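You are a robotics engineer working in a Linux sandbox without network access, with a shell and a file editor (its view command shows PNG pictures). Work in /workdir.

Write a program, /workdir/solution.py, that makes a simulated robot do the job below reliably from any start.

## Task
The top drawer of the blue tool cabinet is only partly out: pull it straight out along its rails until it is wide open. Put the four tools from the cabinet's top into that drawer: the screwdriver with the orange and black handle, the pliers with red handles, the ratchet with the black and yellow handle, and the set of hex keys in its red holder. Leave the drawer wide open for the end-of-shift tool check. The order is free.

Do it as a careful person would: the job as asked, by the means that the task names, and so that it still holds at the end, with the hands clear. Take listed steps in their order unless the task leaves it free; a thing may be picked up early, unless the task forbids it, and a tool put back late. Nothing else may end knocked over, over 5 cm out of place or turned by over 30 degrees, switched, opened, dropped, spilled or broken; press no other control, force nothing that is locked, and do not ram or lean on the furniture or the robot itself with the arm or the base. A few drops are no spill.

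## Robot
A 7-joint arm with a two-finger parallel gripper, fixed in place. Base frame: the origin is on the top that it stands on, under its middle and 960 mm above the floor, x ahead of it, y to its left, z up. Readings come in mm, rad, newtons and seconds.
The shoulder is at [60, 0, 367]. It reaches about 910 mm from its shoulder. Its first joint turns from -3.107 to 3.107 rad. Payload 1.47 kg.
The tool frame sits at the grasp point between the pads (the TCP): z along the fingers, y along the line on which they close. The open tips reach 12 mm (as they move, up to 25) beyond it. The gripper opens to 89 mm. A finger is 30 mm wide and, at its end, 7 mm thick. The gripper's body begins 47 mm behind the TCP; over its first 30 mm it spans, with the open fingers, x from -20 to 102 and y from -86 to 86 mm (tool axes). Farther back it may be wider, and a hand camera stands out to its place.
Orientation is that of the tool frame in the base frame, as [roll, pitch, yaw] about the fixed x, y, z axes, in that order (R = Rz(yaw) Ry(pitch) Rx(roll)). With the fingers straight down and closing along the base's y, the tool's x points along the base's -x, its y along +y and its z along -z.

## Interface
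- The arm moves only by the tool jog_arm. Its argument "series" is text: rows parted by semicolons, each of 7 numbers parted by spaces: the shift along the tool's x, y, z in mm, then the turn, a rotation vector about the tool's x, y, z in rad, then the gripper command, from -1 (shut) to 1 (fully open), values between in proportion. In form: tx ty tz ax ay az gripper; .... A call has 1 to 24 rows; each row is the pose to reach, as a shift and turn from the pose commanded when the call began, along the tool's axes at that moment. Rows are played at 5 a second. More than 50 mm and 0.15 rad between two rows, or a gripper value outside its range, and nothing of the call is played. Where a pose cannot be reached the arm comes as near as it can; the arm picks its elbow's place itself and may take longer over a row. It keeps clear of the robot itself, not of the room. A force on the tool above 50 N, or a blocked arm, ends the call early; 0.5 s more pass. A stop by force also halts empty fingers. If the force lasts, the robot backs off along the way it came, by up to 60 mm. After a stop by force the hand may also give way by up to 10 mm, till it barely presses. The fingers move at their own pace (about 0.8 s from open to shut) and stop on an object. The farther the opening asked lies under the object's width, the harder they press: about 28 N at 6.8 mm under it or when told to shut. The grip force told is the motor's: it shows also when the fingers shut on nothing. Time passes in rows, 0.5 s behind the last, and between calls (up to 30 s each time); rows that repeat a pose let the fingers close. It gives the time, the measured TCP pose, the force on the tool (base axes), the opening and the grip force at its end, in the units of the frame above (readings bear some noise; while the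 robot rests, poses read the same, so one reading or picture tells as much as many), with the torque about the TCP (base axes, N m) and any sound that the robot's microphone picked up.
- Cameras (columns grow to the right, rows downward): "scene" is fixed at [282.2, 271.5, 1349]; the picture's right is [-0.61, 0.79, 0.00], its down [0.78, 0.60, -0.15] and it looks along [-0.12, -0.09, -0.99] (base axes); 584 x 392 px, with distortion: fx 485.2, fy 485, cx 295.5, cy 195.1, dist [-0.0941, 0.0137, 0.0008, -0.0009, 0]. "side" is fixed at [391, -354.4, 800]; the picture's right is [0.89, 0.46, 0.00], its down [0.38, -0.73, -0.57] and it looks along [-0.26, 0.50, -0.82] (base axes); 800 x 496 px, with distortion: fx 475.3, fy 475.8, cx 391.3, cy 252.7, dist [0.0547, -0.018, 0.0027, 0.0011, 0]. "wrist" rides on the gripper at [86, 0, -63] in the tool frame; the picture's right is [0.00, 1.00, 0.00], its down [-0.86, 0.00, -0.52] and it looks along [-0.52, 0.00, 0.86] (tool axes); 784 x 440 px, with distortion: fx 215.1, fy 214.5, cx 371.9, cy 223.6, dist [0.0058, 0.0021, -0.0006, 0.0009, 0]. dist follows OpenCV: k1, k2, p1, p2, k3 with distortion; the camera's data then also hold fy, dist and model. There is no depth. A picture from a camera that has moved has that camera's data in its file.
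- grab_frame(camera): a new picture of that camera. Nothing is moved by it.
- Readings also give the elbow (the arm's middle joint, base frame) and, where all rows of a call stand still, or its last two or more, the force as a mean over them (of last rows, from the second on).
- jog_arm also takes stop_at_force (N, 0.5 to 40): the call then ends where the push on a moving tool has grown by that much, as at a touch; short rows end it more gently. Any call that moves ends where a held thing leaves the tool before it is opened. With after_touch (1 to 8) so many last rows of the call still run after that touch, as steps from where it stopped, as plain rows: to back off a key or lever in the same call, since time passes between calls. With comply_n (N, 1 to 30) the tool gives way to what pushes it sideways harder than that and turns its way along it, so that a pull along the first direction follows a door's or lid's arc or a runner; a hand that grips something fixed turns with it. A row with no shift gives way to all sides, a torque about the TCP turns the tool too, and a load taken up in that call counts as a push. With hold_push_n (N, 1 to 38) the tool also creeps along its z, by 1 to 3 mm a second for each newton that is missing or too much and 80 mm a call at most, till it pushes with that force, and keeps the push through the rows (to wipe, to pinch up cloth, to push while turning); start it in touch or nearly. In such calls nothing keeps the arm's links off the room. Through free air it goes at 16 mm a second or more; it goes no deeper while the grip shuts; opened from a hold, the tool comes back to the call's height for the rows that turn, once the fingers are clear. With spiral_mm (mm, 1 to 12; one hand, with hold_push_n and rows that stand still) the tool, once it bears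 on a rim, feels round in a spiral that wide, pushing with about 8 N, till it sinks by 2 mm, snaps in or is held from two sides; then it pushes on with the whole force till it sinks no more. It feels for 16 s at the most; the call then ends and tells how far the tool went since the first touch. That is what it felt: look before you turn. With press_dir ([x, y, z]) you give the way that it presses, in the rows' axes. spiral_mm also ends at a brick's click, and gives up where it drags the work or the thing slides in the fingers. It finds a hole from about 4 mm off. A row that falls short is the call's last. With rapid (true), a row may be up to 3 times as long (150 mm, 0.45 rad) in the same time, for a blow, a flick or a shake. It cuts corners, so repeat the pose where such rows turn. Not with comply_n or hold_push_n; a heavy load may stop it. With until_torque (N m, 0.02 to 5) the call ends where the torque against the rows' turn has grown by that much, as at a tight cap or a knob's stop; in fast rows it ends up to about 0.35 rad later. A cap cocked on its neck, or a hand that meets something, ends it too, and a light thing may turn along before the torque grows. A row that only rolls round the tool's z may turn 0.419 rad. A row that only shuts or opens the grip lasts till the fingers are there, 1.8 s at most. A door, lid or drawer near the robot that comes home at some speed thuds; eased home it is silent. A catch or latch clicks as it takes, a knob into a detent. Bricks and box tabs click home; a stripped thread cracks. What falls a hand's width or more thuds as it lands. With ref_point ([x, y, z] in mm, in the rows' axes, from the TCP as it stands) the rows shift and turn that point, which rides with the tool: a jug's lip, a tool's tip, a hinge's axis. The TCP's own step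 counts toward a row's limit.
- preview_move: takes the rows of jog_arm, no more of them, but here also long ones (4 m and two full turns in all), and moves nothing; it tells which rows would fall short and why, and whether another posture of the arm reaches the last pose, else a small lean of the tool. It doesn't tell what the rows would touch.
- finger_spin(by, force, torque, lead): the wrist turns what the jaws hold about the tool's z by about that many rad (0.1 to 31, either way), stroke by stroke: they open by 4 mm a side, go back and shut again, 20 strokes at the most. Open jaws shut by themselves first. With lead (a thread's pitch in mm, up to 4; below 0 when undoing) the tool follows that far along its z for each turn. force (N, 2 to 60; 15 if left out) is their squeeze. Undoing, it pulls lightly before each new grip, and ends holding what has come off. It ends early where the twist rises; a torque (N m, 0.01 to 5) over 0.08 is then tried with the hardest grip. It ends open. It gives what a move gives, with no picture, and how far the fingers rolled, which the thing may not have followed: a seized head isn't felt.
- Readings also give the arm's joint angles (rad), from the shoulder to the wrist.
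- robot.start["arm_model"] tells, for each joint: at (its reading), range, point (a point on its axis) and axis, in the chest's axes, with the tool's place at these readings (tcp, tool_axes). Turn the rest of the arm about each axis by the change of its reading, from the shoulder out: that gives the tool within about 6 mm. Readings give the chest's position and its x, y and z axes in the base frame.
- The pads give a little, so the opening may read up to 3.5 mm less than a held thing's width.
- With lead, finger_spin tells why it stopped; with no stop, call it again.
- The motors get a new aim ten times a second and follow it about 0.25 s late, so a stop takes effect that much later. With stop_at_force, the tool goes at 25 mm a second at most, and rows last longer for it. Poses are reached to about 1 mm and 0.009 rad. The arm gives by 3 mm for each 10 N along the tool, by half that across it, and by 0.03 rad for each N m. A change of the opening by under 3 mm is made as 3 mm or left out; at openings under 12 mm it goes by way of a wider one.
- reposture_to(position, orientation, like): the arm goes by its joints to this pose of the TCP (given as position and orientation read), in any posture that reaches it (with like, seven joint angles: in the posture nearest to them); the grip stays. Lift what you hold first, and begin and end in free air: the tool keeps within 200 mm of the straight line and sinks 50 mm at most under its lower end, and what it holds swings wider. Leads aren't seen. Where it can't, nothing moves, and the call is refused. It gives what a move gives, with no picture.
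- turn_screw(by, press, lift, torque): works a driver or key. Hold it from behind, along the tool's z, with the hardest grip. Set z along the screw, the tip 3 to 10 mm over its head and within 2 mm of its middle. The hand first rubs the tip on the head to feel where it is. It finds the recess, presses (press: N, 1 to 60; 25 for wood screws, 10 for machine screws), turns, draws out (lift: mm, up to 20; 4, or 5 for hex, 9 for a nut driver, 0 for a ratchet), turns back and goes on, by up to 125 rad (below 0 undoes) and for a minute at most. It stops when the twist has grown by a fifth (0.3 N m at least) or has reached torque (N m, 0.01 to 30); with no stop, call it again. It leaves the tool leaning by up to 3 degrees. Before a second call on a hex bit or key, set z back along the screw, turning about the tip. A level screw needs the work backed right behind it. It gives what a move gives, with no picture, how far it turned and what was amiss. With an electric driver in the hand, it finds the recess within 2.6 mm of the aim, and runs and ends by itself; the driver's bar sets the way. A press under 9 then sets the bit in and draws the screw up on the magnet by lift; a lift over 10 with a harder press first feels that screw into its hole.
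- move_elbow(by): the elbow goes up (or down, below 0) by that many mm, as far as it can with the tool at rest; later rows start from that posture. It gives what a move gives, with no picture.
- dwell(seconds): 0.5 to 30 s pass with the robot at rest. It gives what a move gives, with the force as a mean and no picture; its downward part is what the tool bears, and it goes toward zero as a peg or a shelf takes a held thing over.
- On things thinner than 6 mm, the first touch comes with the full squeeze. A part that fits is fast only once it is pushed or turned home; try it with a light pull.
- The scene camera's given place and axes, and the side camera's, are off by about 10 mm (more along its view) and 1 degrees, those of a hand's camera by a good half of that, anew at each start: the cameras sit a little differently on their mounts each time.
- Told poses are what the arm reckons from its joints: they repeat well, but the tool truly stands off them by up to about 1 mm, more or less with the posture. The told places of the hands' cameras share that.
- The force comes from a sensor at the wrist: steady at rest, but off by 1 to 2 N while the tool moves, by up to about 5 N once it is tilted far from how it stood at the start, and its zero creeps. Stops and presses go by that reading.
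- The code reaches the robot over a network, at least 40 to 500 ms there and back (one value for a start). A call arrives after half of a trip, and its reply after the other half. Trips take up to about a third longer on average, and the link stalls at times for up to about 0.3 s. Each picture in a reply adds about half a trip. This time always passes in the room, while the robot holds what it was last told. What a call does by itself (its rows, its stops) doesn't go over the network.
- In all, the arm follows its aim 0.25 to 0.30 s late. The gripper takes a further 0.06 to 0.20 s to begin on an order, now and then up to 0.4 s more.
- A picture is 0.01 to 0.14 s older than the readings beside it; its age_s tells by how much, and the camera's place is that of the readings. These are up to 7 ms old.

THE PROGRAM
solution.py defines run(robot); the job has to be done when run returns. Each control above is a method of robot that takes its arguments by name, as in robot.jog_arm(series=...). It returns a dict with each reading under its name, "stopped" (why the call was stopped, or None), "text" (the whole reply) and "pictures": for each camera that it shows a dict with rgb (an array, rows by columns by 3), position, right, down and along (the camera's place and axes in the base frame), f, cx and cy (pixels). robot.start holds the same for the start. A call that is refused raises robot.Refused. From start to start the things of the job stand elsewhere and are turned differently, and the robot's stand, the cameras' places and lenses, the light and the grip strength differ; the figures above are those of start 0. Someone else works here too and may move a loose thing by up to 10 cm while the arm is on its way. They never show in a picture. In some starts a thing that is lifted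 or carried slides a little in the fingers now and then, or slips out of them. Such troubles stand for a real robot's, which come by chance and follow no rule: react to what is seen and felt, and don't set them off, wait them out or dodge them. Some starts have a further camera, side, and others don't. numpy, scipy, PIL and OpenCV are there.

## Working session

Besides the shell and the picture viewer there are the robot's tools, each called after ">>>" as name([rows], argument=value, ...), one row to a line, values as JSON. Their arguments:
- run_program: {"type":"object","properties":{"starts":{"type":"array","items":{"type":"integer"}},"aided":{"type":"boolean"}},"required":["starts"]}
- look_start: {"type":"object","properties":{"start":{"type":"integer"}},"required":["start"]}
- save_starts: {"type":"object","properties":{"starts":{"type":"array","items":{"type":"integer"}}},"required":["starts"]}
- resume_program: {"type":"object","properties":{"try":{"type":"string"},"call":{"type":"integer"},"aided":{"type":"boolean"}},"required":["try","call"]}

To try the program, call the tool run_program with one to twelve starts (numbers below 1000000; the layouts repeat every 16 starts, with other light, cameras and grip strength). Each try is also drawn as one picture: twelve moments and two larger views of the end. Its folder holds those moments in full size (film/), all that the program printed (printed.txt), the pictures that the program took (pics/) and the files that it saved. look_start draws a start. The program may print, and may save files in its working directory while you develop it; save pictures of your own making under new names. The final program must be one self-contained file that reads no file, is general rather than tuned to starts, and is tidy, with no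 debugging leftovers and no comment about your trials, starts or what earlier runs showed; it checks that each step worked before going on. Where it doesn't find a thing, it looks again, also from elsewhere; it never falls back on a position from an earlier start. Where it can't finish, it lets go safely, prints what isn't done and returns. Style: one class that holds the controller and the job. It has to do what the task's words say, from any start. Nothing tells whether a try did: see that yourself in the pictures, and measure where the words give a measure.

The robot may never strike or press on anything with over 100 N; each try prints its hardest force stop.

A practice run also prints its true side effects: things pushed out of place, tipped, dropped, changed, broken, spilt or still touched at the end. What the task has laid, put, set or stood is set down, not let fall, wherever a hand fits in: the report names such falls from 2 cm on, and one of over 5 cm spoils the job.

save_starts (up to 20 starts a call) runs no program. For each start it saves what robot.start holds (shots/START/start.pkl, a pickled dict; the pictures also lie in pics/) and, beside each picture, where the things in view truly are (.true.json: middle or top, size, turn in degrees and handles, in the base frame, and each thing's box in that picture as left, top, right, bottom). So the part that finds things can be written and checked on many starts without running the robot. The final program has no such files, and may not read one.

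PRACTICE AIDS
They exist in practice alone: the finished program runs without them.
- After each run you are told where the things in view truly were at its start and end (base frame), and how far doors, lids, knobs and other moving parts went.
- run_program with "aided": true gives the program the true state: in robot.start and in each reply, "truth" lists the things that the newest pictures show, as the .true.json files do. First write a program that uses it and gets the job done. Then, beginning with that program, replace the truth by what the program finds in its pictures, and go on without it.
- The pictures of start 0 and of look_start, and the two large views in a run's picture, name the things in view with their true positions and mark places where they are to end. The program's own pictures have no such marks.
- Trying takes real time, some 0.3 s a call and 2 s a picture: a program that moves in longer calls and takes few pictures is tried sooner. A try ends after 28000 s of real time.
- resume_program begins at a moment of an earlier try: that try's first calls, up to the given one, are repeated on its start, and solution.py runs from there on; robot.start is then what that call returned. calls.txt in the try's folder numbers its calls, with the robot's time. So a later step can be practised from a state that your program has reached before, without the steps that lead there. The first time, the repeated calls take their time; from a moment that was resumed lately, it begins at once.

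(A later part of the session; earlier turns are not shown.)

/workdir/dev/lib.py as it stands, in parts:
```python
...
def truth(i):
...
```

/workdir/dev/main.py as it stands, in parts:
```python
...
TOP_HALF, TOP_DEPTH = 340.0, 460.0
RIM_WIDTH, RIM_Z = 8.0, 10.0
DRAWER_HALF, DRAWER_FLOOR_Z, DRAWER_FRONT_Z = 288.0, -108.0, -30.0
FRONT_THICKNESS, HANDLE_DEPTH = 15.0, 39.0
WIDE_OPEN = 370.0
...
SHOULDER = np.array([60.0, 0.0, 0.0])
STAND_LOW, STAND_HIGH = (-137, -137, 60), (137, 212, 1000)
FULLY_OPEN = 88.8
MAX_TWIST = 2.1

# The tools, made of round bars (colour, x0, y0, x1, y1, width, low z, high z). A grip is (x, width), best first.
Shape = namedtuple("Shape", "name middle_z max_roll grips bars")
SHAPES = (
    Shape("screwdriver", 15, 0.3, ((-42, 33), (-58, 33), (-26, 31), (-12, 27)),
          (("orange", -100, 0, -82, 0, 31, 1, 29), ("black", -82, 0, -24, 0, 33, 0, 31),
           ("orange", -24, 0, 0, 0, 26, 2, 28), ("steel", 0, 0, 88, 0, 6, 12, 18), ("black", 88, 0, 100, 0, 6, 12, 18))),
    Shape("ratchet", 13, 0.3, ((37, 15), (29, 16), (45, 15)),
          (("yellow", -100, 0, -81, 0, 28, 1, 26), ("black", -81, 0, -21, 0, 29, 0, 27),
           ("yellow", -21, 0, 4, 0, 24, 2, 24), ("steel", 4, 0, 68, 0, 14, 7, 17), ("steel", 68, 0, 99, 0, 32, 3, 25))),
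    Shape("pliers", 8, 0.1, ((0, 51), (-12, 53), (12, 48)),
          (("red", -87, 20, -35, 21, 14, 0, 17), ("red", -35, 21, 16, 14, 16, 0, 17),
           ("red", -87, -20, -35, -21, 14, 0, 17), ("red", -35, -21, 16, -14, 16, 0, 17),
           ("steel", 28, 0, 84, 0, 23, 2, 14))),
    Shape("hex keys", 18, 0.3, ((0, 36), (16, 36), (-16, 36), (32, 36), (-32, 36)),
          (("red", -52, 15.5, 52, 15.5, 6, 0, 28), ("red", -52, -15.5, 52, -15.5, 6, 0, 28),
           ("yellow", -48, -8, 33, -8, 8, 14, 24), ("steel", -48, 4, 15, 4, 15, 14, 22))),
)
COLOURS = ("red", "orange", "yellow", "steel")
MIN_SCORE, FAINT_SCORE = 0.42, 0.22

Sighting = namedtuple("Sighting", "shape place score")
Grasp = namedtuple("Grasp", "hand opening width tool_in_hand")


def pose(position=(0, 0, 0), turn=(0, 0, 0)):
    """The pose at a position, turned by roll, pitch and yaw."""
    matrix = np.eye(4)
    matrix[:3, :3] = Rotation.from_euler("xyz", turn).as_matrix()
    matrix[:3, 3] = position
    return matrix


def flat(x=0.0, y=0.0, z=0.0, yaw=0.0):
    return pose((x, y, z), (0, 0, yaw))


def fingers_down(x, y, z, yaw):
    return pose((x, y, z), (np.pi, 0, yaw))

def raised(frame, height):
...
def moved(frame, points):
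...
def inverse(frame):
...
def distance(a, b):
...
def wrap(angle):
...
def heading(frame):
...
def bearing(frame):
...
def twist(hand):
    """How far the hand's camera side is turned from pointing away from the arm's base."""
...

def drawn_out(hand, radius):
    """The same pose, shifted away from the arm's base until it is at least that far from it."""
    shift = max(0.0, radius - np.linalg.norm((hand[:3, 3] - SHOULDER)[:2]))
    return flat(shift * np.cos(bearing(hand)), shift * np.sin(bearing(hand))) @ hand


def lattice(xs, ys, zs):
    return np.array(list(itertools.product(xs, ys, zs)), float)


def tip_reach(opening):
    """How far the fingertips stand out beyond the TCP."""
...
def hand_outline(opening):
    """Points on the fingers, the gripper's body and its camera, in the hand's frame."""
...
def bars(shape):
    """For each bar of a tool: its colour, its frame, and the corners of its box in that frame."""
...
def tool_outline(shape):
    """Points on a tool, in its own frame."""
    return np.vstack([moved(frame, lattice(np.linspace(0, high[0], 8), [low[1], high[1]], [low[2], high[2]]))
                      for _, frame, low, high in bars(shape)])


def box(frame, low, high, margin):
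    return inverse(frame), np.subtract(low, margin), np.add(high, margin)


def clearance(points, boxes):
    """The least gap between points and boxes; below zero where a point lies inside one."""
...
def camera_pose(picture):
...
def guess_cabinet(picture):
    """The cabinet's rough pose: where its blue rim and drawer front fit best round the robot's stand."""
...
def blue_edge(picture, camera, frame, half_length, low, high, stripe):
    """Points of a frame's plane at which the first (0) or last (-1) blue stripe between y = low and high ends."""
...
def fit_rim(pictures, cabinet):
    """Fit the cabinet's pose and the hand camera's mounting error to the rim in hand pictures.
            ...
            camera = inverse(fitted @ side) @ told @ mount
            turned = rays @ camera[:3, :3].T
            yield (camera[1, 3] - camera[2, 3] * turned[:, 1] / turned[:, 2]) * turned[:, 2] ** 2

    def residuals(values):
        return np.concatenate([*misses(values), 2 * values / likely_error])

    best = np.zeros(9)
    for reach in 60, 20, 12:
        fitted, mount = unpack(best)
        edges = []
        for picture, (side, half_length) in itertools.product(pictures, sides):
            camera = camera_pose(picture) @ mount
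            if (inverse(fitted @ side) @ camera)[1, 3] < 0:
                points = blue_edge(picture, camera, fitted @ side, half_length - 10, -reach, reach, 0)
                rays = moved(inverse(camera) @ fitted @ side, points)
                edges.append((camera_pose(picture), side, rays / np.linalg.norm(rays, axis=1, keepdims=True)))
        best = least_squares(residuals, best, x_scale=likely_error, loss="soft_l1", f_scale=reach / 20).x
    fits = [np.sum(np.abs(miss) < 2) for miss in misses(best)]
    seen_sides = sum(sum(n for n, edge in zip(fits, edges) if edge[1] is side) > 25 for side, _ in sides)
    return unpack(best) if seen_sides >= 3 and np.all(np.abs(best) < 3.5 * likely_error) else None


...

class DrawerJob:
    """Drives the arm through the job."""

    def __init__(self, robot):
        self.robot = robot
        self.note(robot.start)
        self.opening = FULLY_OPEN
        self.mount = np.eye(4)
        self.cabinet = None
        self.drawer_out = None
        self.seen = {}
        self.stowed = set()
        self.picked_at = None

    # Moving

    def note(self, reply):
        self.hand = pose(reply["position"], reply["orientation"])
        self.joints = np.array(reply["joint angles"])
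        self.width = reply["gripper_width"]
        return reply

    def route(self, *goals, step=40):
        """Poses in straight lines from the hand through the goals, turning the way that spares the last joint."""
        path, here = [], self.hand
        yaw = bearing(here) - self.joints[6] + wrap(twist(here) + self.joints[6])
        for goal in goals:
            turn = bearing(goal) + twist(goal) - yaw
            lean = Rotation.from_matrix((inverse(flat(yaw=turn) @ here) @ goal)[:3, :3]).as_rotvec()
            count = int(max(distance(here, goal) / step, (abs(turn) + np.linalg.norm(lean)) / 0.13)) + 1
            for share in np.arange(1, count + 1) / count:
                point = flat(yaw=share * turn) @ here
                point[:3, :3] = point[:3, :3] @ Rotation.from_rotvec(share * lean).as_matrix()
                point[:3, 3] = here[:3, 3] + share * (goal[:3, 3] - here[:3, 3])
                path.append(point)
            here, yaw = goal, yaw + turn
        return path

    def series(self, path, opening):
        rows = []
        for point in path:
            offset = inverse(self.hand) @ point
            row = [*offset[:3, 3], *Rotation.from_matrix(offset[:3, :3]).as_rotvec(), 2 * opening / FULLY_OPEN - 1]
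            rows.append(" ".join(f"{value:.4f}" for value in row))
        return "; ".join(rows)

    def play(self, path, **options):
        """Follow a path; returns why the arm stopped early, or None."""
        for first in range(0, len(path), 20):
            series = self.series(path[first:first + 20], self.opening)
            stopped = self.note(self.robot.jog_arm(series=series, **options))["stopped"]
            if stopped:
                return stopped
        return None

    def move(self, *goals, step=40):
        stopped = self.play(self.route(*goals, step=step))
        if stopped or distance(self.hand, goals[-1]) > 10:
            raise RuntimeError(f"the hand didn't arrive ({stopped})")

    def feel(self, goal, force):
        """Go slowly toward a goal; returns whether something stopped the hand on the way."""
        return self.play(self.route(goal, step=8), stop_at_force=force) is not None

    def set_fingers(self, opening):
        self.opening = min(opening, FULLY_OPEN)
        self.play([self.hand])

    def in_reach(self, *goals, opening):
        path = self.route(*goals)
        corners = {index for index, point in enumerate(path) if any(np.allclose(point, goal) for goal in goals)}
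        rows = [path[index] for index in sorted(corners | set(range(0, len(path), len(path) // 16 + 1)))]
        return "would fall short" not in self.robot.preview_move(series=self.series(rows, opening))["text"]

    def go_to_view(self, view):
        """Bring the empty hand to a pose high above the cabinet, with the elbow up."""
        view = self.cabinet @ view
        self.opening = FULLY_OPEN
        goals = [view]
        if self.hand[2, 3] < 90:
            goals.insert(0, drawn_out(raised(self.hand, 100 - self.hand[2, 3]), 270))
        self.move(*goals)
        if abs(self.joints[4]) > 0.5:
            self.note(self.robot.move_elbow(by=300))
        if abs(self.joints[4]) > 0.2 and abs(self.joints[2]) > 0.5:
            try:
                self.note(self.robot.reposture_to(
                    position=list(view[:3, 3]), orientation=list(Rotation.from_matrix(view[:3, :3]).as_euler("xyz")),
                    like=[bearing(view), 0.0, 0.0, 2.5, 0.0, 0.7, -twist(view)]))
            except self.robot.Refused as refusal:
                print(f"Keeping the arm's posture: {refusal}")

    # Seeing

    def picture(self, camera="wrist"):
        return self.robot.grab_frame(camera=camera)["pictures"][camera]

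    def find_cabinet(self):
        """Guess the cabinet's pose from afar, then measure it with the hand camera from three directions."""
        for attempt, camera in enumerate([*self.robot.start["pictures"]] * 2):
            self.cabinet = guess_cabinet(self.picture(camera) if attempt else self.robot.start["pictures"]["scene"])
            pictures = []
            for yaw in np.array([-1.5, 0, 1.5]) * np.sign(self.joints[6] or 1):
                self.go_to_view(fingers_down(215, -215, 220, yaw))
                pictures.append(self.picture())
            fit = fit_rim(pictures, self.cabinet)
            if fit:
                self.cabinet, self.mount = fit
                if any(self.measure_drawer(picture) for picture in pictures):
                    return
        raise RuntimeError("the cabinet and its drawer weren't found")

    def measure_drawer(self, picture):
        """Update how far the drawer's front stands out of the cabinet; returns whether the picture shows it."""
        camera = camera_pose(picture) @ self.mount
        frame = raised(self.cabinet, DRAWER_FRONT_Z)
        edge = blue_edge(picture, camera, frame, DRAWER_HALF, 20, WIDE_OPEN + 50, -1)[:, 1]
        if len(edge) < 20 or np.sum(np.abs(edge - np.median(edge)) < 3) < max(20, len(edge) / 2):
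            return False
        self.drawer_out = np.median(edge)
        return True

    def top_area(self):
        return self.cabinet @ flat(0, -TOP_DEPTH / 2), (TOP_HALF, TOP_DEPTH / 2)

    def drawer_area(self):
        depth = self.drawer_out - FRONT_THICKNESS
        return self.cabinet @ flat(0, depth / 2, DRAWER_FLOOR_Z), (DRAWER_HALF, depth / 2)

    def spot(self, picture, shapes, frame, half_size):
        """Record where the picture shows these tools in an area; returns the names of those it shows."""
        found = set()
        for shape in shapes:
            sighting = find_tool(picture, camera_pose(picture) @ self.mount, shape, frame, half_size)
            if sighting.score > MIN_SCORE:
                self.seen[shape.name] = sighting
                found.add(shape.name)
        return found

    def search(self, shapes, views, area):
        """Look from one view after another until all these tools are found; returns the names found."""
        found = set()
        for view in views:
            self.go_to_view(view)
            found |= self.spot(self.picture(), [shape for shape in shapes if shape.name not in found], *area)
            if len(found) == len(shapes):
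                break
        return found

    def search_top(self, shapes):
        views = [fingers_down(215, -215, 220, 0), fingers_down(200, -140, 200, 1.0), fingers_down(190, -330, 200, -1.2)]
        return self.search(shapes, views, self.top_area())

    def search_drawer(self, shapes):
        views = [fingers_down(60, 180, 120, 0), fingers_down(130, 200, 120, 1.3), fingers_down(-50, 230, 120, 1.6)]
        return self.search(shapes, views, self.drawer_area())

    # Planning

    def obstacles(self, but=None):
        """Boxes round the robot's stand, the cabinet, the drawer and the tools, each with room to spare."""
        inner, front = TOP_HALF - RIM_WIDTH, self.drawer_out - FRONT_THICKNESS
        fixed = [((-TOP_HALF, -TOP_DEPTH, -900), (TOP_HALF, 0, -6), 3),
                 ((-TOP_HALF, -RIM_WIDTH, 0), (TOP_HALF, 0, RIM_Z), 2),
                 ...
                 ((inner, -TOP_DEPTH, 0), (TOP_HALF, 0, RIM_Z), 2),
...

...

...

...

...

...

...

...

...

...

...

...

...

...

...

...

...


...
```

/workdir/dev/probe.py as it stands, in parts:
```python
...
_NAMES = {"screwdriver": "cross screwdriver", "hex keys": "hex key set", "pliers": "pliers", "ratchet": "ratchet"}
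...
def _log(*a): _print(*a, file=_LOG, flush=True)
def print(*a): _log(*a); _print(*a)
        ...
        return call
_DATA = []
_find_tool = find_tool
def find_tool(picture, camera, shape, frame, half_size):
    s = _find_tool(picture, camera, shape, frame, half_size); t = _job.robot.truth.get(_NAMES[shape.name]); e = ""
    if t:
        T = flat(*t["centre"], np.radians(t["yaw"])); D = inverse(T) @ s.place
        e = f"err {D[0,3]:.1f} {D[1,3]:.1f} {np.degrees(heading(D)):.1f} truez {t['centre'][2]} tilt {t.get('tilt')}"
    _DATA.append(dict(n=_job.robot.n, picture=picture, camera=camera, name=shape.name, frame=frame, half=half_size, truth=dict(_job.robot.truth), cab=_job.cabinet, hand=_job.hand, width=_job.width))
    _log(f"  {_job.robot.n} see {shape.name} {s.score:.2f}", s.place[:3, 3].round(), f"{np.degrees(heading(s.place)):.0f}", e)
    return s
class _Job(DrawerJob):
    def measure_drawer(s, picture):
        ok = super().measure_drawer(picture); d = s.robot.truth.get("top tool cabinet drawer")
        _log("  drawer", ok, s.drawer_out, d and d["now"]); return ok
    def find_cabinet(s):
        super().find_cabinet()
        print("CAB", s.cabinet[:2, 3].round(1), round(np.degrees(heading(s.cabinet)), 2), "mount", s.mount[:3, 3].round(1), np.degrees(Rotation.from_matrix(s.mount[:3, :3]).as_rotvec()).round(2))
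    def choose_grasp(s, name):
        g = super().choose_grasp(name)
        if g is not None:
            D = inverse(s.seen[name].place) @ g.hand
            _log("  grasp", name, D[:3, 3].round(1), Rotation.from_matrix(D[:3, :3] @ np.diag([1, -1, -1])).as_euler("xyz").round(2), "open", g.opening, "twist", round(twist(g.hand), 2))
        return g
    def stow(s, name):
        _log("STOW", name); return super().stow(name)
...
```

```bash
cd /workdir && python3 - <<'E'
s=open('dev/main.py').read()
def rep(a,b):
    global s
    assert s.count(a)==1,(s.count(a),a)
    s=s.replace(a,b)
def between(a,b,new):
    global s
    i=s.index(a); j=s.index(b,i) if b else len(s); s=s[:i]+new+s[j:]
between("# The tools, made","def pose(",'''# The tools, made of round bars (colour, x0, y0, x1, y1, width, low z, high z).
# A tool stays level in a grip within `leeway` of its `balance` point; `max_roll` limits the hand's lean across it.
Shape = namedtuple("Shape", "name middle_z balance leeway max_roll bars")
SHAPES = (
    Shape("screwdriver", 15, -42, 24, 0.4,
          (("orange", -100, 0, -82, 0, 31, 1, 29), ("black", -82, 0, -24, 0, 33, 0, 31),
           ("orange", -24, 0, 0, 0, 26, 2, 28), ("steel", 0, 0, 88, 0, 6, 12, 18),
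           ("black", 88, 0, 100, 0, 6, 12, 18))),
    Shape("ratchet", 13, 37, 8, 0.3,
          (("yellow", -100, 0, -81, 0, 28, 1, 26), ("black", -81, 0, -21, 0, 29, 0, 27),
           ("yellow", -21, 0, 4, 0, 24, 2, 24), ("steel", 4, 0, 68, 0, 14, 7, 17),
           ("steel", 68, 0, 99, 0, 32, 3, 25))),
    Shape("pliers", 8, 0, 12, 0.1,
          (("red", -87, 20, -35, 21, 14, 0, 17), ("red", -35, 21, 16, 14, 16, 0, 17),
           ("red", -87, -20, -35, -21, 14, 0, 17), ("red", -35, -21, 16, -14, 16, 0, 17),
           ("steel", 28, 0, 84, 0, 23, 2, 14))),
    Shape("hex keys", 18, 0, 30, 0.3,
          (("red", -52, 15.5, 52, 15.5, 6, 0, 28), ("red", -52, -15.5, 52, -15.5, 6, 0, 28),
           ("yellow", -48, -8, 33, -8, 8, 14, 24), ("steel", -48, 4, 15, 4, 15, 14, 22))),
)
NAMES = tuple(dict.fromkeys(shape.name for shape in SHAPES))
COLOURS = ("red", "orange", "yellow", "steel")
FOUND_SCORE, CONFIRMED_SCORE = 0.48, 0.3

# The job.
LIFT = 45.0
MAX_TRIES = 7

Sighting = namedtuple("Sighting", "shape place score")
Grasp = namedtuple("Grasp", "hand opening width tool_in_hand balanced")


class Trouble(Exception):
    """A step of the job didn't work."""


''')
between("def drawn_out(","def lattice(",'''def reach(frame):
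    return np.linalg.norm((frame[:3, 3] - SHOULDER)[:2])


def drawn_out(hand, radius):
    """The same pose, shifted away from the arm's base until it is at least that far from it."""
    shift = max(0.0, radius - reach(hand))
    return flat(shift * np.cos(bearing(hand)), shift * np.sin(bearing(hand))) @ hand


def at_least(hand, z):
    """The same pose, raised until it is at least that high."""
    return raised(hand, max(0.0, z - hand[2, 3]))


''')
rep("np.linspace(0, high[0], 8)","np.linspace(0, high[0], 12)")
rep("def box(frame",'''def sweep(path, points):
    """Where points that ride with the hand get to along a path."""
    return np.vstack([moved(hand, points) for hand in path])


def box(frame''')
rep("    for reach in 60, 20, 12:","    for band in 60, 20, 12:")
rep("half_length - 10, -reach, reach, 0)","half_length - 10, -band, band, 0)")
rep("f_scale=reach / 20","f_scale=band / 20")
between("class DrawerJob",None,'''class DrawerJob:
    """Drives the arm through the job."""

    def __init__(self, robot):
        self.robot = robot
        self.note(robot.start)
        self.opening = FULLY_OPEN
        self.mount = np.eye(4)
        self.cabinet = None
        self.drawer_out = None
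        self.seen = {}
        self.stowed = set()
        self.blocked = []
        self.picked_at = None

    # Moving

    def note(self, reply):
        self.hand = pose(reply["position"], reply["orientation"])
        self.joints = np.array(reply["joint angles"])
        self.width = reply["gripper_width"]
        return reply

    def route(self, *goals, step=40):
        """Poses in straight lines from the hand through the goals, turning the way that spares the last joint."""
        path, here = [], self.hand
        yaw = bearing(here) + wrap(twist(here) + self.joints[6] / 2) - self.joints[6] / 2
        for goal in goals:
            turn = bearing(goal) + twist(goal) - yaw
            lean = Rotation.from_matrix((inverse(flat(yaw=turn) @ here) @ goal)[:3, :3]).as_rotvec()
            count = int(max(distance(here, goal) / step, (abs(turn) + np.linalg.norm(lean)) / 0.13)) + 1
            for share in np.arange(1, count + 1) / count:
                point = flat(yaw=share * turn) @ here
                point[:3, :3] = point[:3, :3] @ Rotation.from_rotvec(share * lean).as_matrix()
                point[:3, 3] = here[:3, 3] + share * (goal[:3, 3] - here[:3, 3])
                path.append(point)
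            here, yaw = goal, yaw + turn
        return path

    def detour(self, goal, radius=330):
        """Waypoints toward a goal that keep their distance from the arm's base."""
        path = self.route(goal, step=10)
        points = [path[len(path) * fifths // 5] for fifths in range(1, 5)]
        return [drawn_out(point, radius) for point in points] if min(map(reach, points)) < radius else []

    def series(self, path, opening):
        rows = []
        for point in path:
            offset = inverse(self.hand) @ point
            row = [*offset[:3, 3], *Rotation.from_matrix(offset[:3, :3]).as_rotvec(), 2 * opening / FULLY_OPEN - 1]
            rows.append(" ".join(f"{value:.4f}" for value in row))
        return "; ".join(rows)

    def play(self, path, **options):
        """Follow a path; returns why the arm stopped early, or None."""
        for first in range(0, len(path), 20):
            series = self.series(path[first:first + 20], self.opening)
            stopped = self.note(self.robot.jog_arm(series=series, **options))["stopped"]
            if stopped or distance(self.hand, path[:first + 20][-1]) > 10:
                return stopped or "out of reach"
        return None

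    def move(self, *goals, step=40):
        stopped = self.play(self.route(*goals, step=step))
        if stopped:
            raise Trouble(f"a move ended early ({stopped})")

    def feel(self, goal, force):
        """Go slowly toward a goal; returns whether something stopped the hand on the way."""
        return self.play(self.route(goal, step=8), stop_at_force=force) is not None

    def set_fingers(self, opening):
        self.opening = min(opening, FULLY_OPEN)
        self.play([self.hand])

    def in_reach(self, *goals, opening):
        path = self.route(*goals)
        corners = {len(self.route(*goals[:count + 1])) - 1 for count in range(len(goals))}
        rows = [path[index] for index in sorted(corners | set(range(0, len(path), len(path) // 14 + 1)))]
        return "would fall short" not in self.robot.preview_move(series=self.series(rows, opening))["text"]

    def straighten(self):
        """Bring the elbow back over the line from the base to the empty hand, which must be in free air."""
        if abs(self.joints[4]) > 0.8:
            self.note(self.robot.move_elbow(by=300))
        if abs(self.joints[2]) + abs(self.joints[4]) > 0.6:
            try:
                self.note(self.robot.reposture_to(
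                    position=list(self.hand[:3, 3]),
                    orientation=list(Rotation.from_matrix(self.hand[:3, :3]).as_euler("xyz")),
                    like=[bearing(self.hand), 0.0, 0.0, 2.5, 0.0, 0.7, -twist(self.hand)]))
            except self.robot.Refused as refusal:
                print(f"The arm keeps its posture: {refusal}")

    def go_to_view(self, x, y, z, yaw):
        """Bring the empty hand to a pose high above the cabinet, and take a picture."""
        view = self.cabinet @ fingers_down(x, y, z, yaw)
        self.opening = FULLY_OPEN
        if self.hand[2, 3] < 110:
            self.move(drawn_out(at_least(self.hand, 120), 270))
        if abs(self.joints[4]) > 1.2:
            self.move(drawn_out(at_least(self.hand, 200), 350))
            self.straighten()
        self.move(*self.detour(view), view)
        if z >= 200:
            self.straighten()
        return self.picture()

    # Seeing

    def picture(self, camera="wrist"):
        return self.robot.grab_frame(camera=camera)["pictures"][camera]

    def find_cabinet(self):
        """Guess the cabinet's pose from afar, then measure it with the hand camera from three directions."""
        for camera in ["scene", *self.robot.start["pictures"]]:
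            self.cabinet = guess_cabinet(self.picture(camera))
            pictures = [self.go_to_view(215, -215, 220, yaw) for yaw in np.copysign(1.5, self.joints[6]) * np.arange(-1, 2)]
            fit = fit_rim(pictures, self.cabinet)
            if fit:
                self.cabinet, self.mount = fit
                if any(self.measure_drawer(picture) for picture in pictures):
                    return
        raise Trouble("the cabinet and its drawer weren't found")

    def measure_drawer(self, picture):
        """Update how far the drawer's front stands out of the cabinet; returns whether the picture shows it."""
        camera = camera_pose(picture) @ self.mount
        frame = raised(self.cabinet, DRAWER_FRONT_Z)
        edge = blue_edge(picture, camera, frame, DRAWER_HALF, 20, WIDE_OPEN + 50, -1)[:, 1]
        if len(edge) < 20 or np.sum(np.abs(edge - np.median(edge)) < 3) < max(20, len(edge) / 2):
            return False
        self.drawer_out = np.median(edge)
        return True

    def drawer_is_wide_open(self):
        if not any(self.measure_drawer(self.go_to_view(*view)) for view in DRAWER_VIEWS):
            raise Trouble("the drawer's front can't be seen")
        return self.drawer_out > WIDE_OPEN - 8

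    def top_area(self):
        return self.cabinet @ flat(0, -TOP_DEPTH / 2), (TOP_HALF, TOP_DEPTH / 2)

    def drawer_area(self):
        depth = self.drawer_out - FRONT_THICKNESS
        return self.cabinet @ flat(0, depth / 2, DRAWER_FLOOR_Z), (DRAWER_HALF, depth / 2)

    def spot(self, picture, names, area):
        """Record where the picture shows these tools in an area; returns the names of those it shows."""
        camera = camera_pose(picture) @ self.mount
        sightings = [find_tool(picture, camera, shape, *area) for shape in SHAPES if shape.name in names]
        found = {sighting.shape.name: sighting for sighting in sorted(sightings, key=lambda sighting: sighting.score)
                 if sighting.score > FOUND_SCORE}
        self.seen.update(found)
        return set(found)

    def search(self, names, views, area):
        """Look from one view after another until all these tools are found; returns the names found."""
        found = set()
        for view in views:
            if found != names:
                found |= self.spot(self.go_to_view(*view), names - found, area)
        return found

    def locate(self, names):
        """Look for tools on the top and then in the drawer, and forget those that show in neither."""
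        for name in names:
            self.seen.pop(name, None)
        for count in 2, None:
            self.search(names - set(self.seen), TOP_VIEWS[:count], self.top_area())
            self.search(names - set(self.seen), DRAWER_VIEWS[:count], self.drawer_area())

    def look_again(self, name):
        """Measure a tool's place from close by; returns how far that is from where it was last seen."""
        shape, place, _ = self.seen[name]
        picture = self.picture()
        sighting = refine(picture, camera_pose(picture) @ self.mount, shape, place)
        if sighting.score < CONFIRMED_SCORE:
            raise Trouble(f"the {name} no longer lay where last seen")
        self.seen[name] = sighting
        return distance(place, sighting.place)

    # Planning

    def in_drawer(self, name):
        return name in self.seen and self.seen[name].place[2, 3] < DRAWER_FRONT_Z

    def obstacles(self, but=None):
        """Boxes round the robot's stand, the cabinet, the drawer and the tools, each with room to spare."""
        inner, front = TOP_HALF - RIM_WIDTH, self.drawer_out - FRONT_THICKNESS
        fixed = [((-TOP_HALF, -TOP_DEPTH, -70), (TOP_HALF, 0, -6), 3),
                 ((-TOP_HALF, -RIM_WIDTH, 0), (TOP_HALF, 0, RIM_Z), 2),
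                 ((-TOP_HALF, -TOP_DEPTH, 0), (TOP_HALF, RIM_WIDTH - TOP_DEPTH, RIM_Z), 2),
                 ((inner, -TOP_DEPTH, 0), (TOP_HALF, 0, RIM_Z), 2),
                 ((-TOP_HALF, -TOP_DEPTH, 0), (-inner, 0, RIM_Z), 2),
                 ((DRAWER_HALF, 0, -200), (TOP_HALF, front, DRAWER_FRONT_Z), 4),
                 ((-TOP_HALF, 0, -200), (-DRAWER_HALF, front, DRAWER_FRONT_Z), 4),
                 ((-TOP_HALF, front, -200), (TOP_HALF, self.drawer_out + HANDLE_DEPTH, DRAWER_FRONT_Z), 4)]
        boxes = [box(np.eye(4), STAND_LOW, STAND_HIGH, 12)] + [box(self.cabinet, *part) for part in fixed]
        return boxes + self.tool_boxes(but, 2.5)

    def tool_boxes(self, but, margin):
        return [box(place @ frame, low * (1, 1, 0), high, margin)
                for shape, place, _ in self.seen.values() if shape.name != but
                for _, frame, low, high in bars(shape)]

    def pinches(self, name):
        """Hand poses that shut across a tool, the plainest first, as (pose, tool's width, whether it balances)."""
        shape, place, _ = self.seen[name]
        outline = tool_outline(shape)
        spots = [*shape.balance + shape.leeway * np.linspace(-1, 1, 5),
                 *(x for x in np.arange(outline[:, 0].min() + 5, outline[:, 0].max(), 15)
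                   if abs(x - shape.balance) > shape.leeway)]
        options = []
        for x, flip, pitch, roll in itertools.product(spots, (0, np.pi), np.arange(-3, 4) * 0.17, np.arange(-3, 4) * 0.13):
            width = 2 * np.abs(outline[np.abs(outline[:, 0] - x) < 15, 1]).max()
            hand = place @ flat(x, 0, shape.middle_z, flip) @ pose(turn=(np.pi + roll, pitch, 0))
            hand = hand @ flat(z=shape.middle_z - tip_reach(width))
            if abs(roll) <= shape.max_roll and abs(twist(hand)) < MAX_TWIST:
                off_balance = abs(x - shape.balance) / shape.leeway
                balanced = off_balance < 1.01
                cramped = max(0.0, 200 - reach(hand @ flat(z=-200))) / 100
                cost = ((0.3 * off_balance if balanced else 1.3) + abs(pitch) + 2.5 * abs(roll) + cramped
                        + 0.06 * abs(twist(hand)) + 0.03 * abs(wrap(heading(hand) - heading(self.hand))))
                options.append((cost, hand, width, balanced))
        return [option[1:] for option in sorted(options, key=lambda option: option[0])]

    def grasps(self, name):
        """Ways to pinch a tool with the hand clear of everything on its way down, the plainest first."""
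        shape, place, _ = self.seen[name]
        boxes = self.obstacles()
        for pinch, width, balanced in self.pinches(name):
            for tip_z, (gap, shift) in itertools.product((2, RIM_Z + 3), ((26, 0), (16, 0), (20, 5), (20, -5), (9, 0))):
                outline = hand_outline(width + gap)
                lowest = moved(pinch, np.vstack([outline, hand_outline(width)]))[:, 2].min()
                hand = raised(pinch, place[2, 3] + tip_z - lowest)
                shifted = place @ flat(y=shift) @ inverse(place) @ hand
                path = [raised(shifted, height) for height in (0, 12, 25, LIFT)]
                if tip_z <= shape.middle_z and clearance(sweep(path, outline), boxes) > 0:
                    yield Grasp(shifted, width + gap, width, inverse(hand) @ place, balanced and tip_z < shape.middle_z - 3)
                    break

    @staticmethod
    def viewpoint(grasp):
        return drawn_out(raised(grasp.hand, 100), 270)

    def choose_grasp(self, name):
        for grasp in itertools.islice(self.grasps(name), 150):
            above = raised(grasp.hand, LIFT)
            if self.in_reach(self.viewpoint(grasp), above, grasp.hand, above, opening=grasp.opening):
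                return grasp
        raise Trouble(f"there was no room to grip the {name}")

    def carries(self, name, grasp):
        """Ways to take a gripped tool to a free place in the drawer, as goals that end on the drawer's floor."""
        tool = moved(grasp.tool_in_hand, tool_outline(self.seen[name].shape))
        load = np.vstack([tool, hand_outline(grasp.width)])
        boxes, taken = self.obstacles(but=name), self.tool_boxes(name, 25) + self.blocked
        floor, _ = self.drawer_area()
        for x in 195, 113, 31, -51, 154, 72, -10, -92, -133:
            ends = [floor @ flat(x, 0, 0, yaw) @ inverse(grasp.tool_in_hand) for yaw in (np.pi / 2, -np.pi / 2)]
            for end, radius in itertools.product(sorted(ends, key=lambda hand: abs(twist(hand))), (320, 380, 0)):
                if (abs(twist(end)) < MAX_TWIST and clearance(moved(end, tool), taken) > 0
                        and clearance(moved(end, hand_outline(grasp.width + 20)), boxes) > 0):
                    over = at_least(end, grasp.hand[2, 3])
                    goals = [raised(goal, LIFT) for goal in (grasp.hand, *self.detour(over, radius), over)] + [end]
                    if clearance(sweep(self.route(*goals, step=LIFT / 3)[3:], load), boxes) > 0:
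                        yield goals

    def slides(self, name, grasp):
        """Ways to slide a pinched tool toward the open part of its surface, as goals."""
        shape, place, _ = self.seen[name]
        tool = moved(grasp.tool_in_hand, tool_outline(shape))
        load = np.vstack([tool, hand_outline(grasp.width + 18)])
        boxes, taken = self.obstacles(but=name), self.tool_boxes(name, 20)
        least = min(0.0, clearance(moved(grasp.hand, load), boxes)) - 0.5
        middle = self.drawer_area()[0] if self.in_drawer(name) else self.cabinet @ flat(TOP_HALF / 2, -TOP_DEPTH / 2)
        shifts = [flat(length * np.cos(angle), length * np.sin(angle))
                  for length in (40, 70, 100) for angle in np.arange(16) * np.pi / 8]
        for shift in sorted(shifts, key=lambda shift: distance(shift @ place, middle)):
            end = shift @ grasp.hand
            if clearance(moved(end, tool), taken) > 0 and clearance(sweep(self.route(end, step=6), load), boxes) > least:
                yield [end]

    def first_in_reach(self, ways, grasp):
        return next((goals for goals in itertools.islice(ways, 20) if self.in_reach(*goals, opening=grasp.width)), None)

    # The job

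    def choose_handle_grip(self):
        """Hand poses on the drawer's handle now and past the end of its travel."""
        stand = [box(np.eye(4), STAND_LOW, STAND_HIGH, 60)]
        y = self.drawer_out + (HANDLE_DEPTH - FRONT_THICKNESS) / 2
        for x, yaw in itertools.product((0, 50, 100, 150), (0, np.pi)):
            grip = self.cabinet @ fingers_down(x, y, DRAWER_FRONT_Z - 5, yaw)
            end = self.cabinet @ fingers_down(x, y + WIDE_OPEN + 30 - self.drawer_out, DRAWER_FRONT_Z - 5, yaw)
            if (max(abs(twist(grip)), abs(twist(end))) < MAX_TWIST
                    and clearance(moved(grip, hand_outline(FULLY_OPEN)), stand) > 0
                    and self.in_reach(raised(grip, 150), grip, end, opening=FULLY_OPEN)):
                return grip, end
        raise Trouble("the drawer's handle is out of reach")

    def open_drawer(self):
        """Pinch the handle and the drawer's front from above and draw them out to the rails' stop."""
        thickness = FRONT_THICKNESS + HANDLE_DEPTH
        for force in 10, 20, 30:
            grip, end = self.choose_handle_grip()
            self.opening = FULLY_OPEN
            self.move(raised(grip, 150), raised(grip, 35))
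            if not self.feel(grip, 8):
                self.set_fingers(0)
                if abs(self.width - thickness) < 8:
                    self.feel(end, force)
                self.set_fingers(thickness + 24)
            self.move(raised(self.hand, 100))
            if self.drawer_is_wide_open():
                return
        raise Trouble("the drawer doesn't come wide open")

    def pinch(self, name):
        """Shut the fingers on a tool; returns the grasp."""
        grasp = self.choose_grasp(name)
        self.opening = FULLY_OPEN
        self.move(self.viewpoint(grasp))
        self.look_again(name)
        grasp = self.choose_grasp(name)
        self.opening = grasp.opening
        self.move(raised(grasp.hand, LIFT))
        self.feel(grasp.hand, 5)
        if distance(self.hand, grasp.hand) > 5:
            raise Trouble(f"the fingers met something on their way down to the {name}")
        if self.look_again(name) > 13:
            raise Trouble(f"the {name} no longer lay between the fingers")
        self.set_fingers(0)
        self.picked_at = self.hand
        if abs(self.width - grasp.width) > 6:
            raise Trouble(f"the grip on the {name} had the wrong width")
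        return grasp

    def let_go(self):
        self.set_fingers(self.width + 18)
        self.picked_at = None
        self.move(raised(self.hand, LIFT))

    def stow(self, name):
        """Set a tool down on the drawer's floor, or, where it can't be carried from its place, slide it to a better one."""
        grasp = self.pinch(name)
        goals = grasp.balanced and self.first_in_reach(self.carries(name, grasp), grasp)
        if not goals:
            goals = self.first_in_reach(self.slides(name, grasp), grasp)
            if not goals:
                raise Trouble(f"there was no clear way for the {name}")
            self.feel(goals[0], 12)
            self.let_go()
            return
        *way, end = goals
        self.move(way[0], step=12)
        self.move(*way[1:], raised(end, LIFT), step=25)
        touched = self.feel(raised(end, -8), 6)
        if abs(self.width - grasp.width) > 10:
            raise Trouble(f"the {name} slipped")
        if not touched or distance(self.hand, end) > 15:
            self.blocked.append(box(end @ grasp.tool_in_hand, (0, 0, 0), (0, 0, 0), 20))
            raise Trouble(f"the {name} didn't come down on the drawer's floor")
        self.let_go()
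        self.opening = FULLY_OPEN
        self.move(raised(end, 130))
        if name not in self.spot(self.picture(), self.stowed | {name}, self.drawer_area()):
            raise Trouble(f"the {name} didn't show in the drawer")
        self.stowed.add(name)

    def recover(self):
        """Put whatever is still held back where it was picked up, and lift the hand clear."""
        if self.picked_at is not None:
            self.note(self.robot.dwell(seconds=1))
            if self.width > 3 and distance(self.hand, self.picked_at) > 5:
                above = raised(self.picked_at, LIFT)
                self.play(self.route(at_least(self.hand, above[2, 3]), step=20))
                self.play(self.route(*self.detour(above), above, step=20))
                self.feel(raised(self.hand, -200), 6)
            self.set_fingers(self.width + 18)
            self.picked_at = None
        self.play(self.route(raised(self.hand, LIFT), step=20))

    def stow_tools(self):
        """Work through the tools, the one nearest the drawer first, until all show in it or their tries are used up."""
        tries = dict.fromkeys(NAMES, 0)
        while left := {name for name in NAMES if name not in self.stowed and tries[name] < MAX_TRIES}:
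            try:
                self.locate(left)
                for name in left - set(self.seen):
                    tries[name] += 3
                if left & set(self.seen):
                    name = min(left & set(self.seen), key=lambda tool: (
                        tries[tool], -(inverse(self.cabinet) @ self.seen[tool].place)[1, 3]))
                    tries[name] += 1
                    self.stow(name)
                if self.stowed == set(NAMES):
                    self.stowed = self.search(self.stowed, DRAWER_VIEWS, self.drawer_area())
            except (Trouble, self.robot.Refused) as trouble:
                print(f"Looking again: {trouble}.")
                self.recover()

    def run(self):
        try:
            self.find_cabinet()
            self.open_drawer()
            self.stow_tools()
            if not self.drawer_is_wide_open():
                self.open_drawer()
        except (Trouble, self.robot.Refused) as trouble:
            print(f"Stopped: {trouble}.")
            self.recover()
        missing = [name for name in NAMES if not self.in_drawer(name)]
        if self.drawer_out is None or self.drawer_out < WIDE_OPEN - 8:
            print("Not done: the drawer isn't wide open.")
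        print(f"Not done: not seen in the drawer: {', '.join(missing)}." if missing else "All four tools are in the drawer.")


def run(robot):
    DrawerJob(robot).run()
''')
rep('''MAX_TRIES = 7
''','''MAX_TRIES = 7
TOP_VIEWS = ((215, -215, 220, 0), (200, -140, 200, 1.0), (190, -330, 200, -1.2), (130, -100, 140, 0.2),
             (130, -350, 140, -0.2))
DRAWER_VIEWS = ((60, 180, 120, 0), (130, 200, 120, 1.3), (-20, 240, 120, 1.6), (150, 90, 130, -0.8))
''')
open('dev/main.py','w').write(s)
p=open('dev/probe.py').read()
i=p.index("_DATA = []"); j=p.index("class _Job")
p=p[:i]+'''_DATA = []
_refine = refine
_find_tool = find_tool
_area = None
def find_tool(picture, camera, shape, frame, half_size):
    global _area
    _area = frame, half_size
    s = _find_tool(picture, camera, shape, frame, half_size); _area = None
    return s
def refine(picture, camera, shape, place):
    s = _refine(picture, camera, shape, place); t = _job.robot.truth.get(_NAMES[shape.name]); e = ""
    if t:
        T = flat(*t["centre"], np.radians(t["yaw"])) @ flat(0, 8 * (shape.name == "pliers")); D = inverse(T) @ s.place
        e = f"err {D[0,3]:.1f} {D[1,3]:.1f} {np.degrees(heading(D)):.1f} truez {t['centre'][2]} tilt {t.get('tilt')}"
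    frame, half = _area or (place, (14, 10))
    _DATA.append(dict(n=_job.robot.n, picture=picture, camera=camera, name=shape.name, frame=frame, half=half, truth=dict(_job.robot.truth), cab=_job.cabinet, hand=_job.hand, width=_job.width))
    _log(f"  {_job.robot.n} see {shape.name} {s.score:.2f}", s.place[:3, 3].round(), f"{np.degrees(heading(s.place)):.0f}", e)
    return s
'''+p[j:]
p=p.replace('''"open", g.opening, "twist", round(twist(g.hand), 2))''','''"open", round(g.opening), "twist", round(twist(g.hand), 2), "" if g.balanced else "DRAG")''')
p=p.replace('''    def stow(s, name):''','''    def slides(s, name, grasp):
        print("slide", name, grasp.balanced); return super().slides(name, grasp)
    def stow(s, name):''')
open('dev/probe.py','w').write(p)
E
cat dev/main.py dev/probe.py > solution.py; python3 -c "import solution"; df -h /workdir | tail -1; du -sh runs
```

```text
/dev/vda        252G  2.2G   79G   3% /
557M	runs
```

>>> run_program(starts=[1,2,5,6,7,8,9,10], aided=true)

```text
start 1: the program ran to its end; ended at 184 s after 107 calls; force stops 0; side effects: none; picture: runs/013_start1/film.png
truly, at the start (base frame, mm): top tool cabinet drawer middle [289.0, 6.0, -88.0], slid to 130.0 (shut 0.0, open 375.0); cross screwdriver middle [402.0, -266.0, 15.0], turned -108.0 degrees; pliers middle [234.0, -340.0, 8.0], turned -74.0 degrees; ratchet middle [179.0, -141.0, 16.0], turned 51.0 degrees; hex key set middle [178.0, -431.0, 14.0], turned -39.0 degrees
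truly, at the end (base frame, mm): top tool cabinet drawer middle [462.0, 180.0, -88.0], slid to 375.0 (shut 0.0, open 375.0); cross screwdriver middle [551.0, 1.0, -93.0], turned 48.0 degrees; top tool cabinet drawer inside top [399.0, 116.0, -108.0], turned 135.0 degrees; pliers middle [441.0, 108.0, -100.0], turned 45.0 degrees; ratchet middle [495.0, 57.0, -92.0], turned -135.0 degrees; hex key set middle [378.0, 171.0, -94.0], turned 45.0 degrees; second tool cabinet drawer middle [197.0, -86.0, -181.0], slid to 0.0 (shut 0.0, open 375.0)
truly, parts that move: top tool cabinet drawer slides from 0 (shut) to 375 (open) mm: 130 at the start, 130 to 375 on the way, 375 at the end; second tool cabinet drawer slides from 0 (shut) to 375 (open) mm: 0 at the start, 0 to 0 on the way, 0 at the end; third tool cabinet drawer slides from 0 (shut) to 375 (open) mm: 0 at the start, 0 to 0 on the way, 0 at the end; fourth tool cabinet drawer slides from 0 (shut) to 375 (open) mm: 0 at the start, 0 to 0 on the way, 0 at the end
CAB [288.7   9. ] -44.63 mount [  2.3   4.9 -10.8] [0.54 0.7  0.07]
All four tools are in the drawer.
cpu 28.3

start 2: the program ran to its end; ended at 287 s after 170 calls; force stops 0; side effects: none; picture: runs/013_start2/film.png
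truly, at the start (base frame, mm): top tool cabinet drawer middle [360.0, 77.0, -88.0], slid to 130.0 (shut 0.0, open 375.0); cross screwdriver middle [460.0, -176.0, 15.0], turned 45.0 degrees; pliers middle [236.0, 32.0, 8.0], turned -85.0 degrees; ratchet middle [265.0, -233.0, 16.0], turned 119.0 degrees; hex key set middle [279.0, -399.0, 14.0], turned -2.0 degrees
truly, at the end (base frame, mm): top tool cabinet drawer middle [533.0, 250.0, -88.0], slid to 375.0 (shut 0.0, open 375.0); cross screwdriver middle [507.0, 186.0, -93.0], turned 45.0 degrees; top tool cabinet drawer inside top [469.0, 187.0, -108.0], turned 135.0 degrees; pliers middle [630.0, 65.0, -100.0], turned 46.0 degrees; ratchet middle [448.0, 241.0, -92.0], turned -135.0 degrees; hex key set middle [567.0, 128.0, -94.0], turned 46.0 degrees; second tool cabinet drawer middle [268.0, -15.0, -181.0], slid to 0.0 (shut 0.0, open 375.0)
truly, parts that move: top tool cabinet drawer slides from 0 (shut) to 375 (open) mm: 130 at the start, 130 to 375 on the way, 375 at the end; second tool cabinet drawer slides from 0 (shut) to 375 (open) mm: 0 at the start, 0 to 0 on the way, 0 at the end; third tool cabinet drawer slides from 0 (shut) to 375 (open) mm: 0 at the start, 0 to 0 on the way, 0 at the end; fourth tool cabinet drawer slides from 0 (shut) to 375 (open) mm: 0 at the start, 0 to 0 on the way, 0 at the end
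CAB [359.7  79.1] -44.48 mount [ 4.  -1.3 -4.6] [-0.15  0.22  0.07]
Looking again: the screwdriver no longer lay where last seen.
Looking again: a move ended early (stopped in row 4: the held thing left the tool; the commanded pose is now the measured one).
Looking again: a move ended early (stopped in row 1: the held thing left the tool; the commanded pose is now the measured one).
Looking again: a move ended early (stopped in row 5: the held thing left the tool; the commanded pose is now the measured one).
All four tools are in the drawer.
cpu 47.4

start 5: the program ran to its end; ended at 174 s after 102 calls; force stops 0; side effects: none; picture: runs/013_start5/film.png
truly, at the start (base frame, mm): top tool cabinet drawer middle [200.0, 209.0, -88.0], slid to 130.0 (shut 0.0, open 375.0); cross screwdriver middle [453.0, 54.0, 15.0], turned -127.0 degrees; top tool cabinet drawer inside top [200.0, 119.0, -108.0], turned 180.0 degrees; pliers middle [261.0, 80.0, 8.0], turned 40.0 degrees; ratchet middle [400.0, -70.0, 16.0], turned 0.0 degrees; hex key set middle [331.0, -144.0, 14.0], turned 170.0 degrees
truly, at the end (base frame, mm): top tool cabinet drawer middle [200.0, 454.0, -88.0], slid to 375.0 (shut 0.0, open 375.0); cross screwdriver middle [311.0, 390.0, -93.0], turned -91.0 degrees; top tool cabinet drawer inside top [200.0, 364.0, -108.0], turned 180.0 degrees; pliers middle [401.0, 390.0, -100.0], turned 90.0 degrees; ratchet middle [230.0, 386.0, -92.0], turned 90.0 degrees; hex key set middle [148.0, 391.0, -94.0], turned -90.0 degrees
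truly, parts that move: top tool cabinet drawer slides from 0 (shut) to 375 (open) mm: 130 at the start, 130 to 375 on the way, 375 at the end; third tool cabinet drawer slides from 0 (shut) to 375 (open) mm: 0 at the start, 0 to 0 on the way, 0 at the end; fourth tool cabinet drawer slides from 0 (shut) to 375 (open) mm: 0 at the start, 0 to 0 on the way, 0 at the end
CAB [199.7 210. ] 0.29 mount [ 2.3 -4.4 -3.7] [0.12 0.54 0.07]
All four tools are in the drawer.
cpu 27.5

start 6: the program ran to its end; ended at 182 s after 102 calls; force stops 0; side effects: none; picture: runs/013_start6/film.png
truly, at the start (base frame, mm): top tool cabinet drawer middle [200.0, 159.0, -88.0], slid to 130.0 (shut 0.0, open 375.0); cross screwdriver middle [457.0, -4.0, 15.0], turned 136.0 degrees; pliers middle [207.0, -85.0, 8.0], turned 113.0 degrees; ratchet middle [395.0, -137.0, 16.0], turned -168.0 degrees; hex key set middle [423.0, -262.0, 14.0], turned 171.0 degrees
truly, at the end (base frame, mm): top tool cabinet drawer middle [200.0, 404.0, -88.0], slid to 375.0 (shut 0.0, open 375.0); cross screwdriver middle [393.0, 337.0, -93.0], turned -90.0 degrees; top tool cabinet drawer inside top [200.0, 314.0, -108.0], turned 180.0 degrees; pliers middle [304.0, 339.0, -100.0], turned -90.0 degrees; ratchet middle [229.0, 338.0, -92.0], turned -90.0 degrees; hex key set middle [147.0, 339.0, -94.0], turned -90.0 degrees
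truly, parts that move: top tool cabinet drawer slides from 0 (shut) to 375 (open) mm: 130 at the start, 130 to 375 on the way, 375 at the end; second tool cabinet drawer slides from 0 (shut) to 375 (open) mm: 0 at the start, 0 to 0 on the way, 0 at the end
CAB [199.  159.2] 0.31 mount [-1.4  2.2  9.4] [-0.32 -0.02  0.01]
All four tools are in the drawer.
cpu 25.7

start 7: the program ran to its end; ended at 214 s after 114 calls; force stops 0; side effects: none; picture: runs/013_start7/film.png
truly, at the start (base frame, mm): top tool cabinet drawer middle [360.0, 77.0, -88.0], slid to 130.0 (shut 0.0, open 375.0); cross screwdriver middle [472.0, -191.0, 15.0], turned 41.0 degrees; pliers middle [207.0, -36.0, 8.0], turned 127.0 degrees; ratchet middle [362.0, -196.0, 16.0], turned 49.0 degrees; hex key set middle [133.0, -229.0, 14.0], turned -128.0 degrees
truly, at the end (base frame, mm): top tool cabinet drawer middle [533.0, 250.0, -88.0], slid to 375.0 (shut 0.0, open 375.0); cross screwdriver middle [625.0, 68.0, -93.0], turned 45.0 degrees; top tool cabinet drawer inside top [469.0, 187.0, -108.0], turned 135.0 degrees; pliers middle [503.0, 188.0, -100.0], turned -136.0 degrees; ratchet middle [565.0, 124.0, -92.0], turned 45.0 degrees; hex key set middle [449.0, 240.0, -94.0], turned 45.0 degrees
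truly, parts that move: top tool cabinet drawer slides from 0 (shut) to 375 (open) mm: 130 at the start, 130 to 375 on the way, 375 at the end; second tool cabinet drawer slides from 0 (shut) to 375 (open) mm: 0 at the start, 0 to 0 on the way, 0 at the end
CAB [359.5  77.2] -44.75 mount [-1.8 -5.1 -3.6] [0.08 0.31 0.17]
Looking again: the hex keys no longer lay where last seen.
All four tools are in the drawer.
cpu 29.5

start 8: the program ran to its end; ended at 353 s after 193 calls; force stops 0; side effects: none; picture: runs/013_start8/film.png
truly, at the start (base frame, mm): top tool cabinet drawer middle [200.0, 209.0, -88.0], slid to 130.0 (shut 0.0, open 375.0); cross screwdriver middle [450.0, 100.0, 15.0], turned 90.0 degrees; pliers middle [331.0, 16.0, 8.0], turned -179.0 degrees; ratchet middle [510.0, -69.0, 16.0], turned 91.0 degrees; hex key set middle [199.0, -74.0, 14.0], turned 50.0 degrees
truly, at the end (base frame, mm): top tool cabinet drawer middle [200.0, 454.0, -88.0], slid to 375.0 (shut 0.0, open 375.0); cross screwdriver middle [396.0, 393.0, -93.0], turned 87.0 degrees; top tool cabinet drawer inside top [200.0, 364.0, -108.0], turned 180.0 degrees; pliers middle [302.0, 391.0, -100.0], turned -89.0 degrees; ratchet middle [227.0, 386.0, -92.0], turned -90.0 degrees; hex key set middle [199.0, -74.0, 14.0], turned 50.0 degrees
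truly, parts that move: top tool cabinet drawer slides from 0 (shut) to 375 (open) mm: 130 at the start, 130 to 375 on the way, 375 at the end
CAB [197.5 208.1] 0.39 mount [  6.4   4.7 -10.9] [0.1  0.31 0.06]
Looking again: a move ended early (stopped in row 13: the held thing left the tool; the commanded pose is now the measured one).
Looking again: the hex keys no longer lay between the fingers.
Looking again: the hex keys no longer lay between the fingers.
Looking again: the hex keys no longer lay between the fingers.
Looking again: the hex keys no longer lay between the fingers.
Looking again: the hex keys no longer lay between the fingers.
Looking again: the hex keys no longer lay between the fingers.
Looking again: the hex keys no longer lay between the fingers.
Not done: not seen in the drawer: hex keys.
cpu 47.4

start 9: the program ran to its end; ended at 211 s after 133 calls; force stops 0; side effects: none; picture: runs/013_start9/film.png
truly, at the start (base frame, mm): top tool cabinet drawer middle [218.0, -64.0, -88.0], slid to 130.0 (shut 0.0, open 375.0); cross screwdriver middle [275.0, -350.0, 15.0], turned 98.0 degrees; pliers middle [25.0, -267.0, 8.0], turned -152.0 degrees; ratchet middle [141.0, -394.0, 16.0], turned 140.0 degrees; hex key set middle [122.0, -541.0, 14.0], turned -66.0 degrees
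truly, at the end (base frame, mm): top tool cabinet drawer middle [392.0, 109.0, -88.0], slid to 375.0 (shut 0.0, open 375.0); cross screwdriver middle [484.0, -77.0, -93.0], turned -134.0 degrees; top tool cabinet drawer inside top [328.0, 45.0, -108.0], turned 135.0 degrees; pliers middle [315.0, 91.0, -100.0], turned 44.0 degrees; ratchet middle [425.0, -19.0, -92.0], turned -136.0 degrees; hex key set middle [367.0, 39.0, -94.0], turned 45.0 degrees
truly, parts that move: top tool cabinet drawer slides from 0 (shut) to 375 (open) mm: 130 at the start, 130 to 375 on the way, 375 at the end
CAB [220.8 -63. ] -45.24 mount [2.2 4.3 0.3] [ 0.19 -0.3  -0.15]
slide pliers True
All four tools are in the drawer.
cpu 33.3

start 10: the program ran to its end; ended at 246 s after 147 calls; force stops 0; side effects: none; picture: runs/013_start10/film.png
truly, at the start (base frame, mm): top tool cabinet drawer middle [200.0, 209.0, -88.0], slid to 130.0 (shut 0.0, open 375.0); cross screwdriver middle [464.0, -15.0, 15.0], turned 69.0 degrees; pliers middle [213.0, 114.0, 8.0], turned -34.0 degrees; ratchet middle [290.0, -73.0, 16.0], turned 8.0 degrees; hex key set middle [269.0, -164.0, 14.0], turned 140.0 degrees
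truly, at the end (base frame, mm): top tool cabinet drawer middle [200.0, 454.0, -88.0], slid to 375.0 (shut 0.0, open 375.0); cross screwdriver middle [397.0, 390.0, -93.0], turned 91.0 degrees; top tool cabinet drawer inside top [200.0, 364.0, -108.0], turned 180.0 degrees; pliers middle [161.0, 387.0, -100.0], turned 89.0 degrees; ratchet middle [317.0, 389.0, -92.0], turned 90.0 degrees; hex key set middle [234.0, 394.0, -94.0], turned -90.0 degrees
truly, parts that move: top tool cabinet drawer slides from 0 (shut) to 375 (open) mm: 130 at the start, 130 to 375 on the way, 375 at the end
CAB [201.8 214. ] -0.55 mount [-0.4  8.8 -2.6] [-0.16 -0.57 -0.09]
Looking again: a move ended early (stopped in row 3: the arm was blocked (arm near the robot's body); the commanded pose is now the measured one).
slide pliers True
Looking again: a move ended early (stopped in row 6: the held thing left the tool; the commanded pose is now the measured one).
All four tools are in the drawer.
cpu 37.7
```

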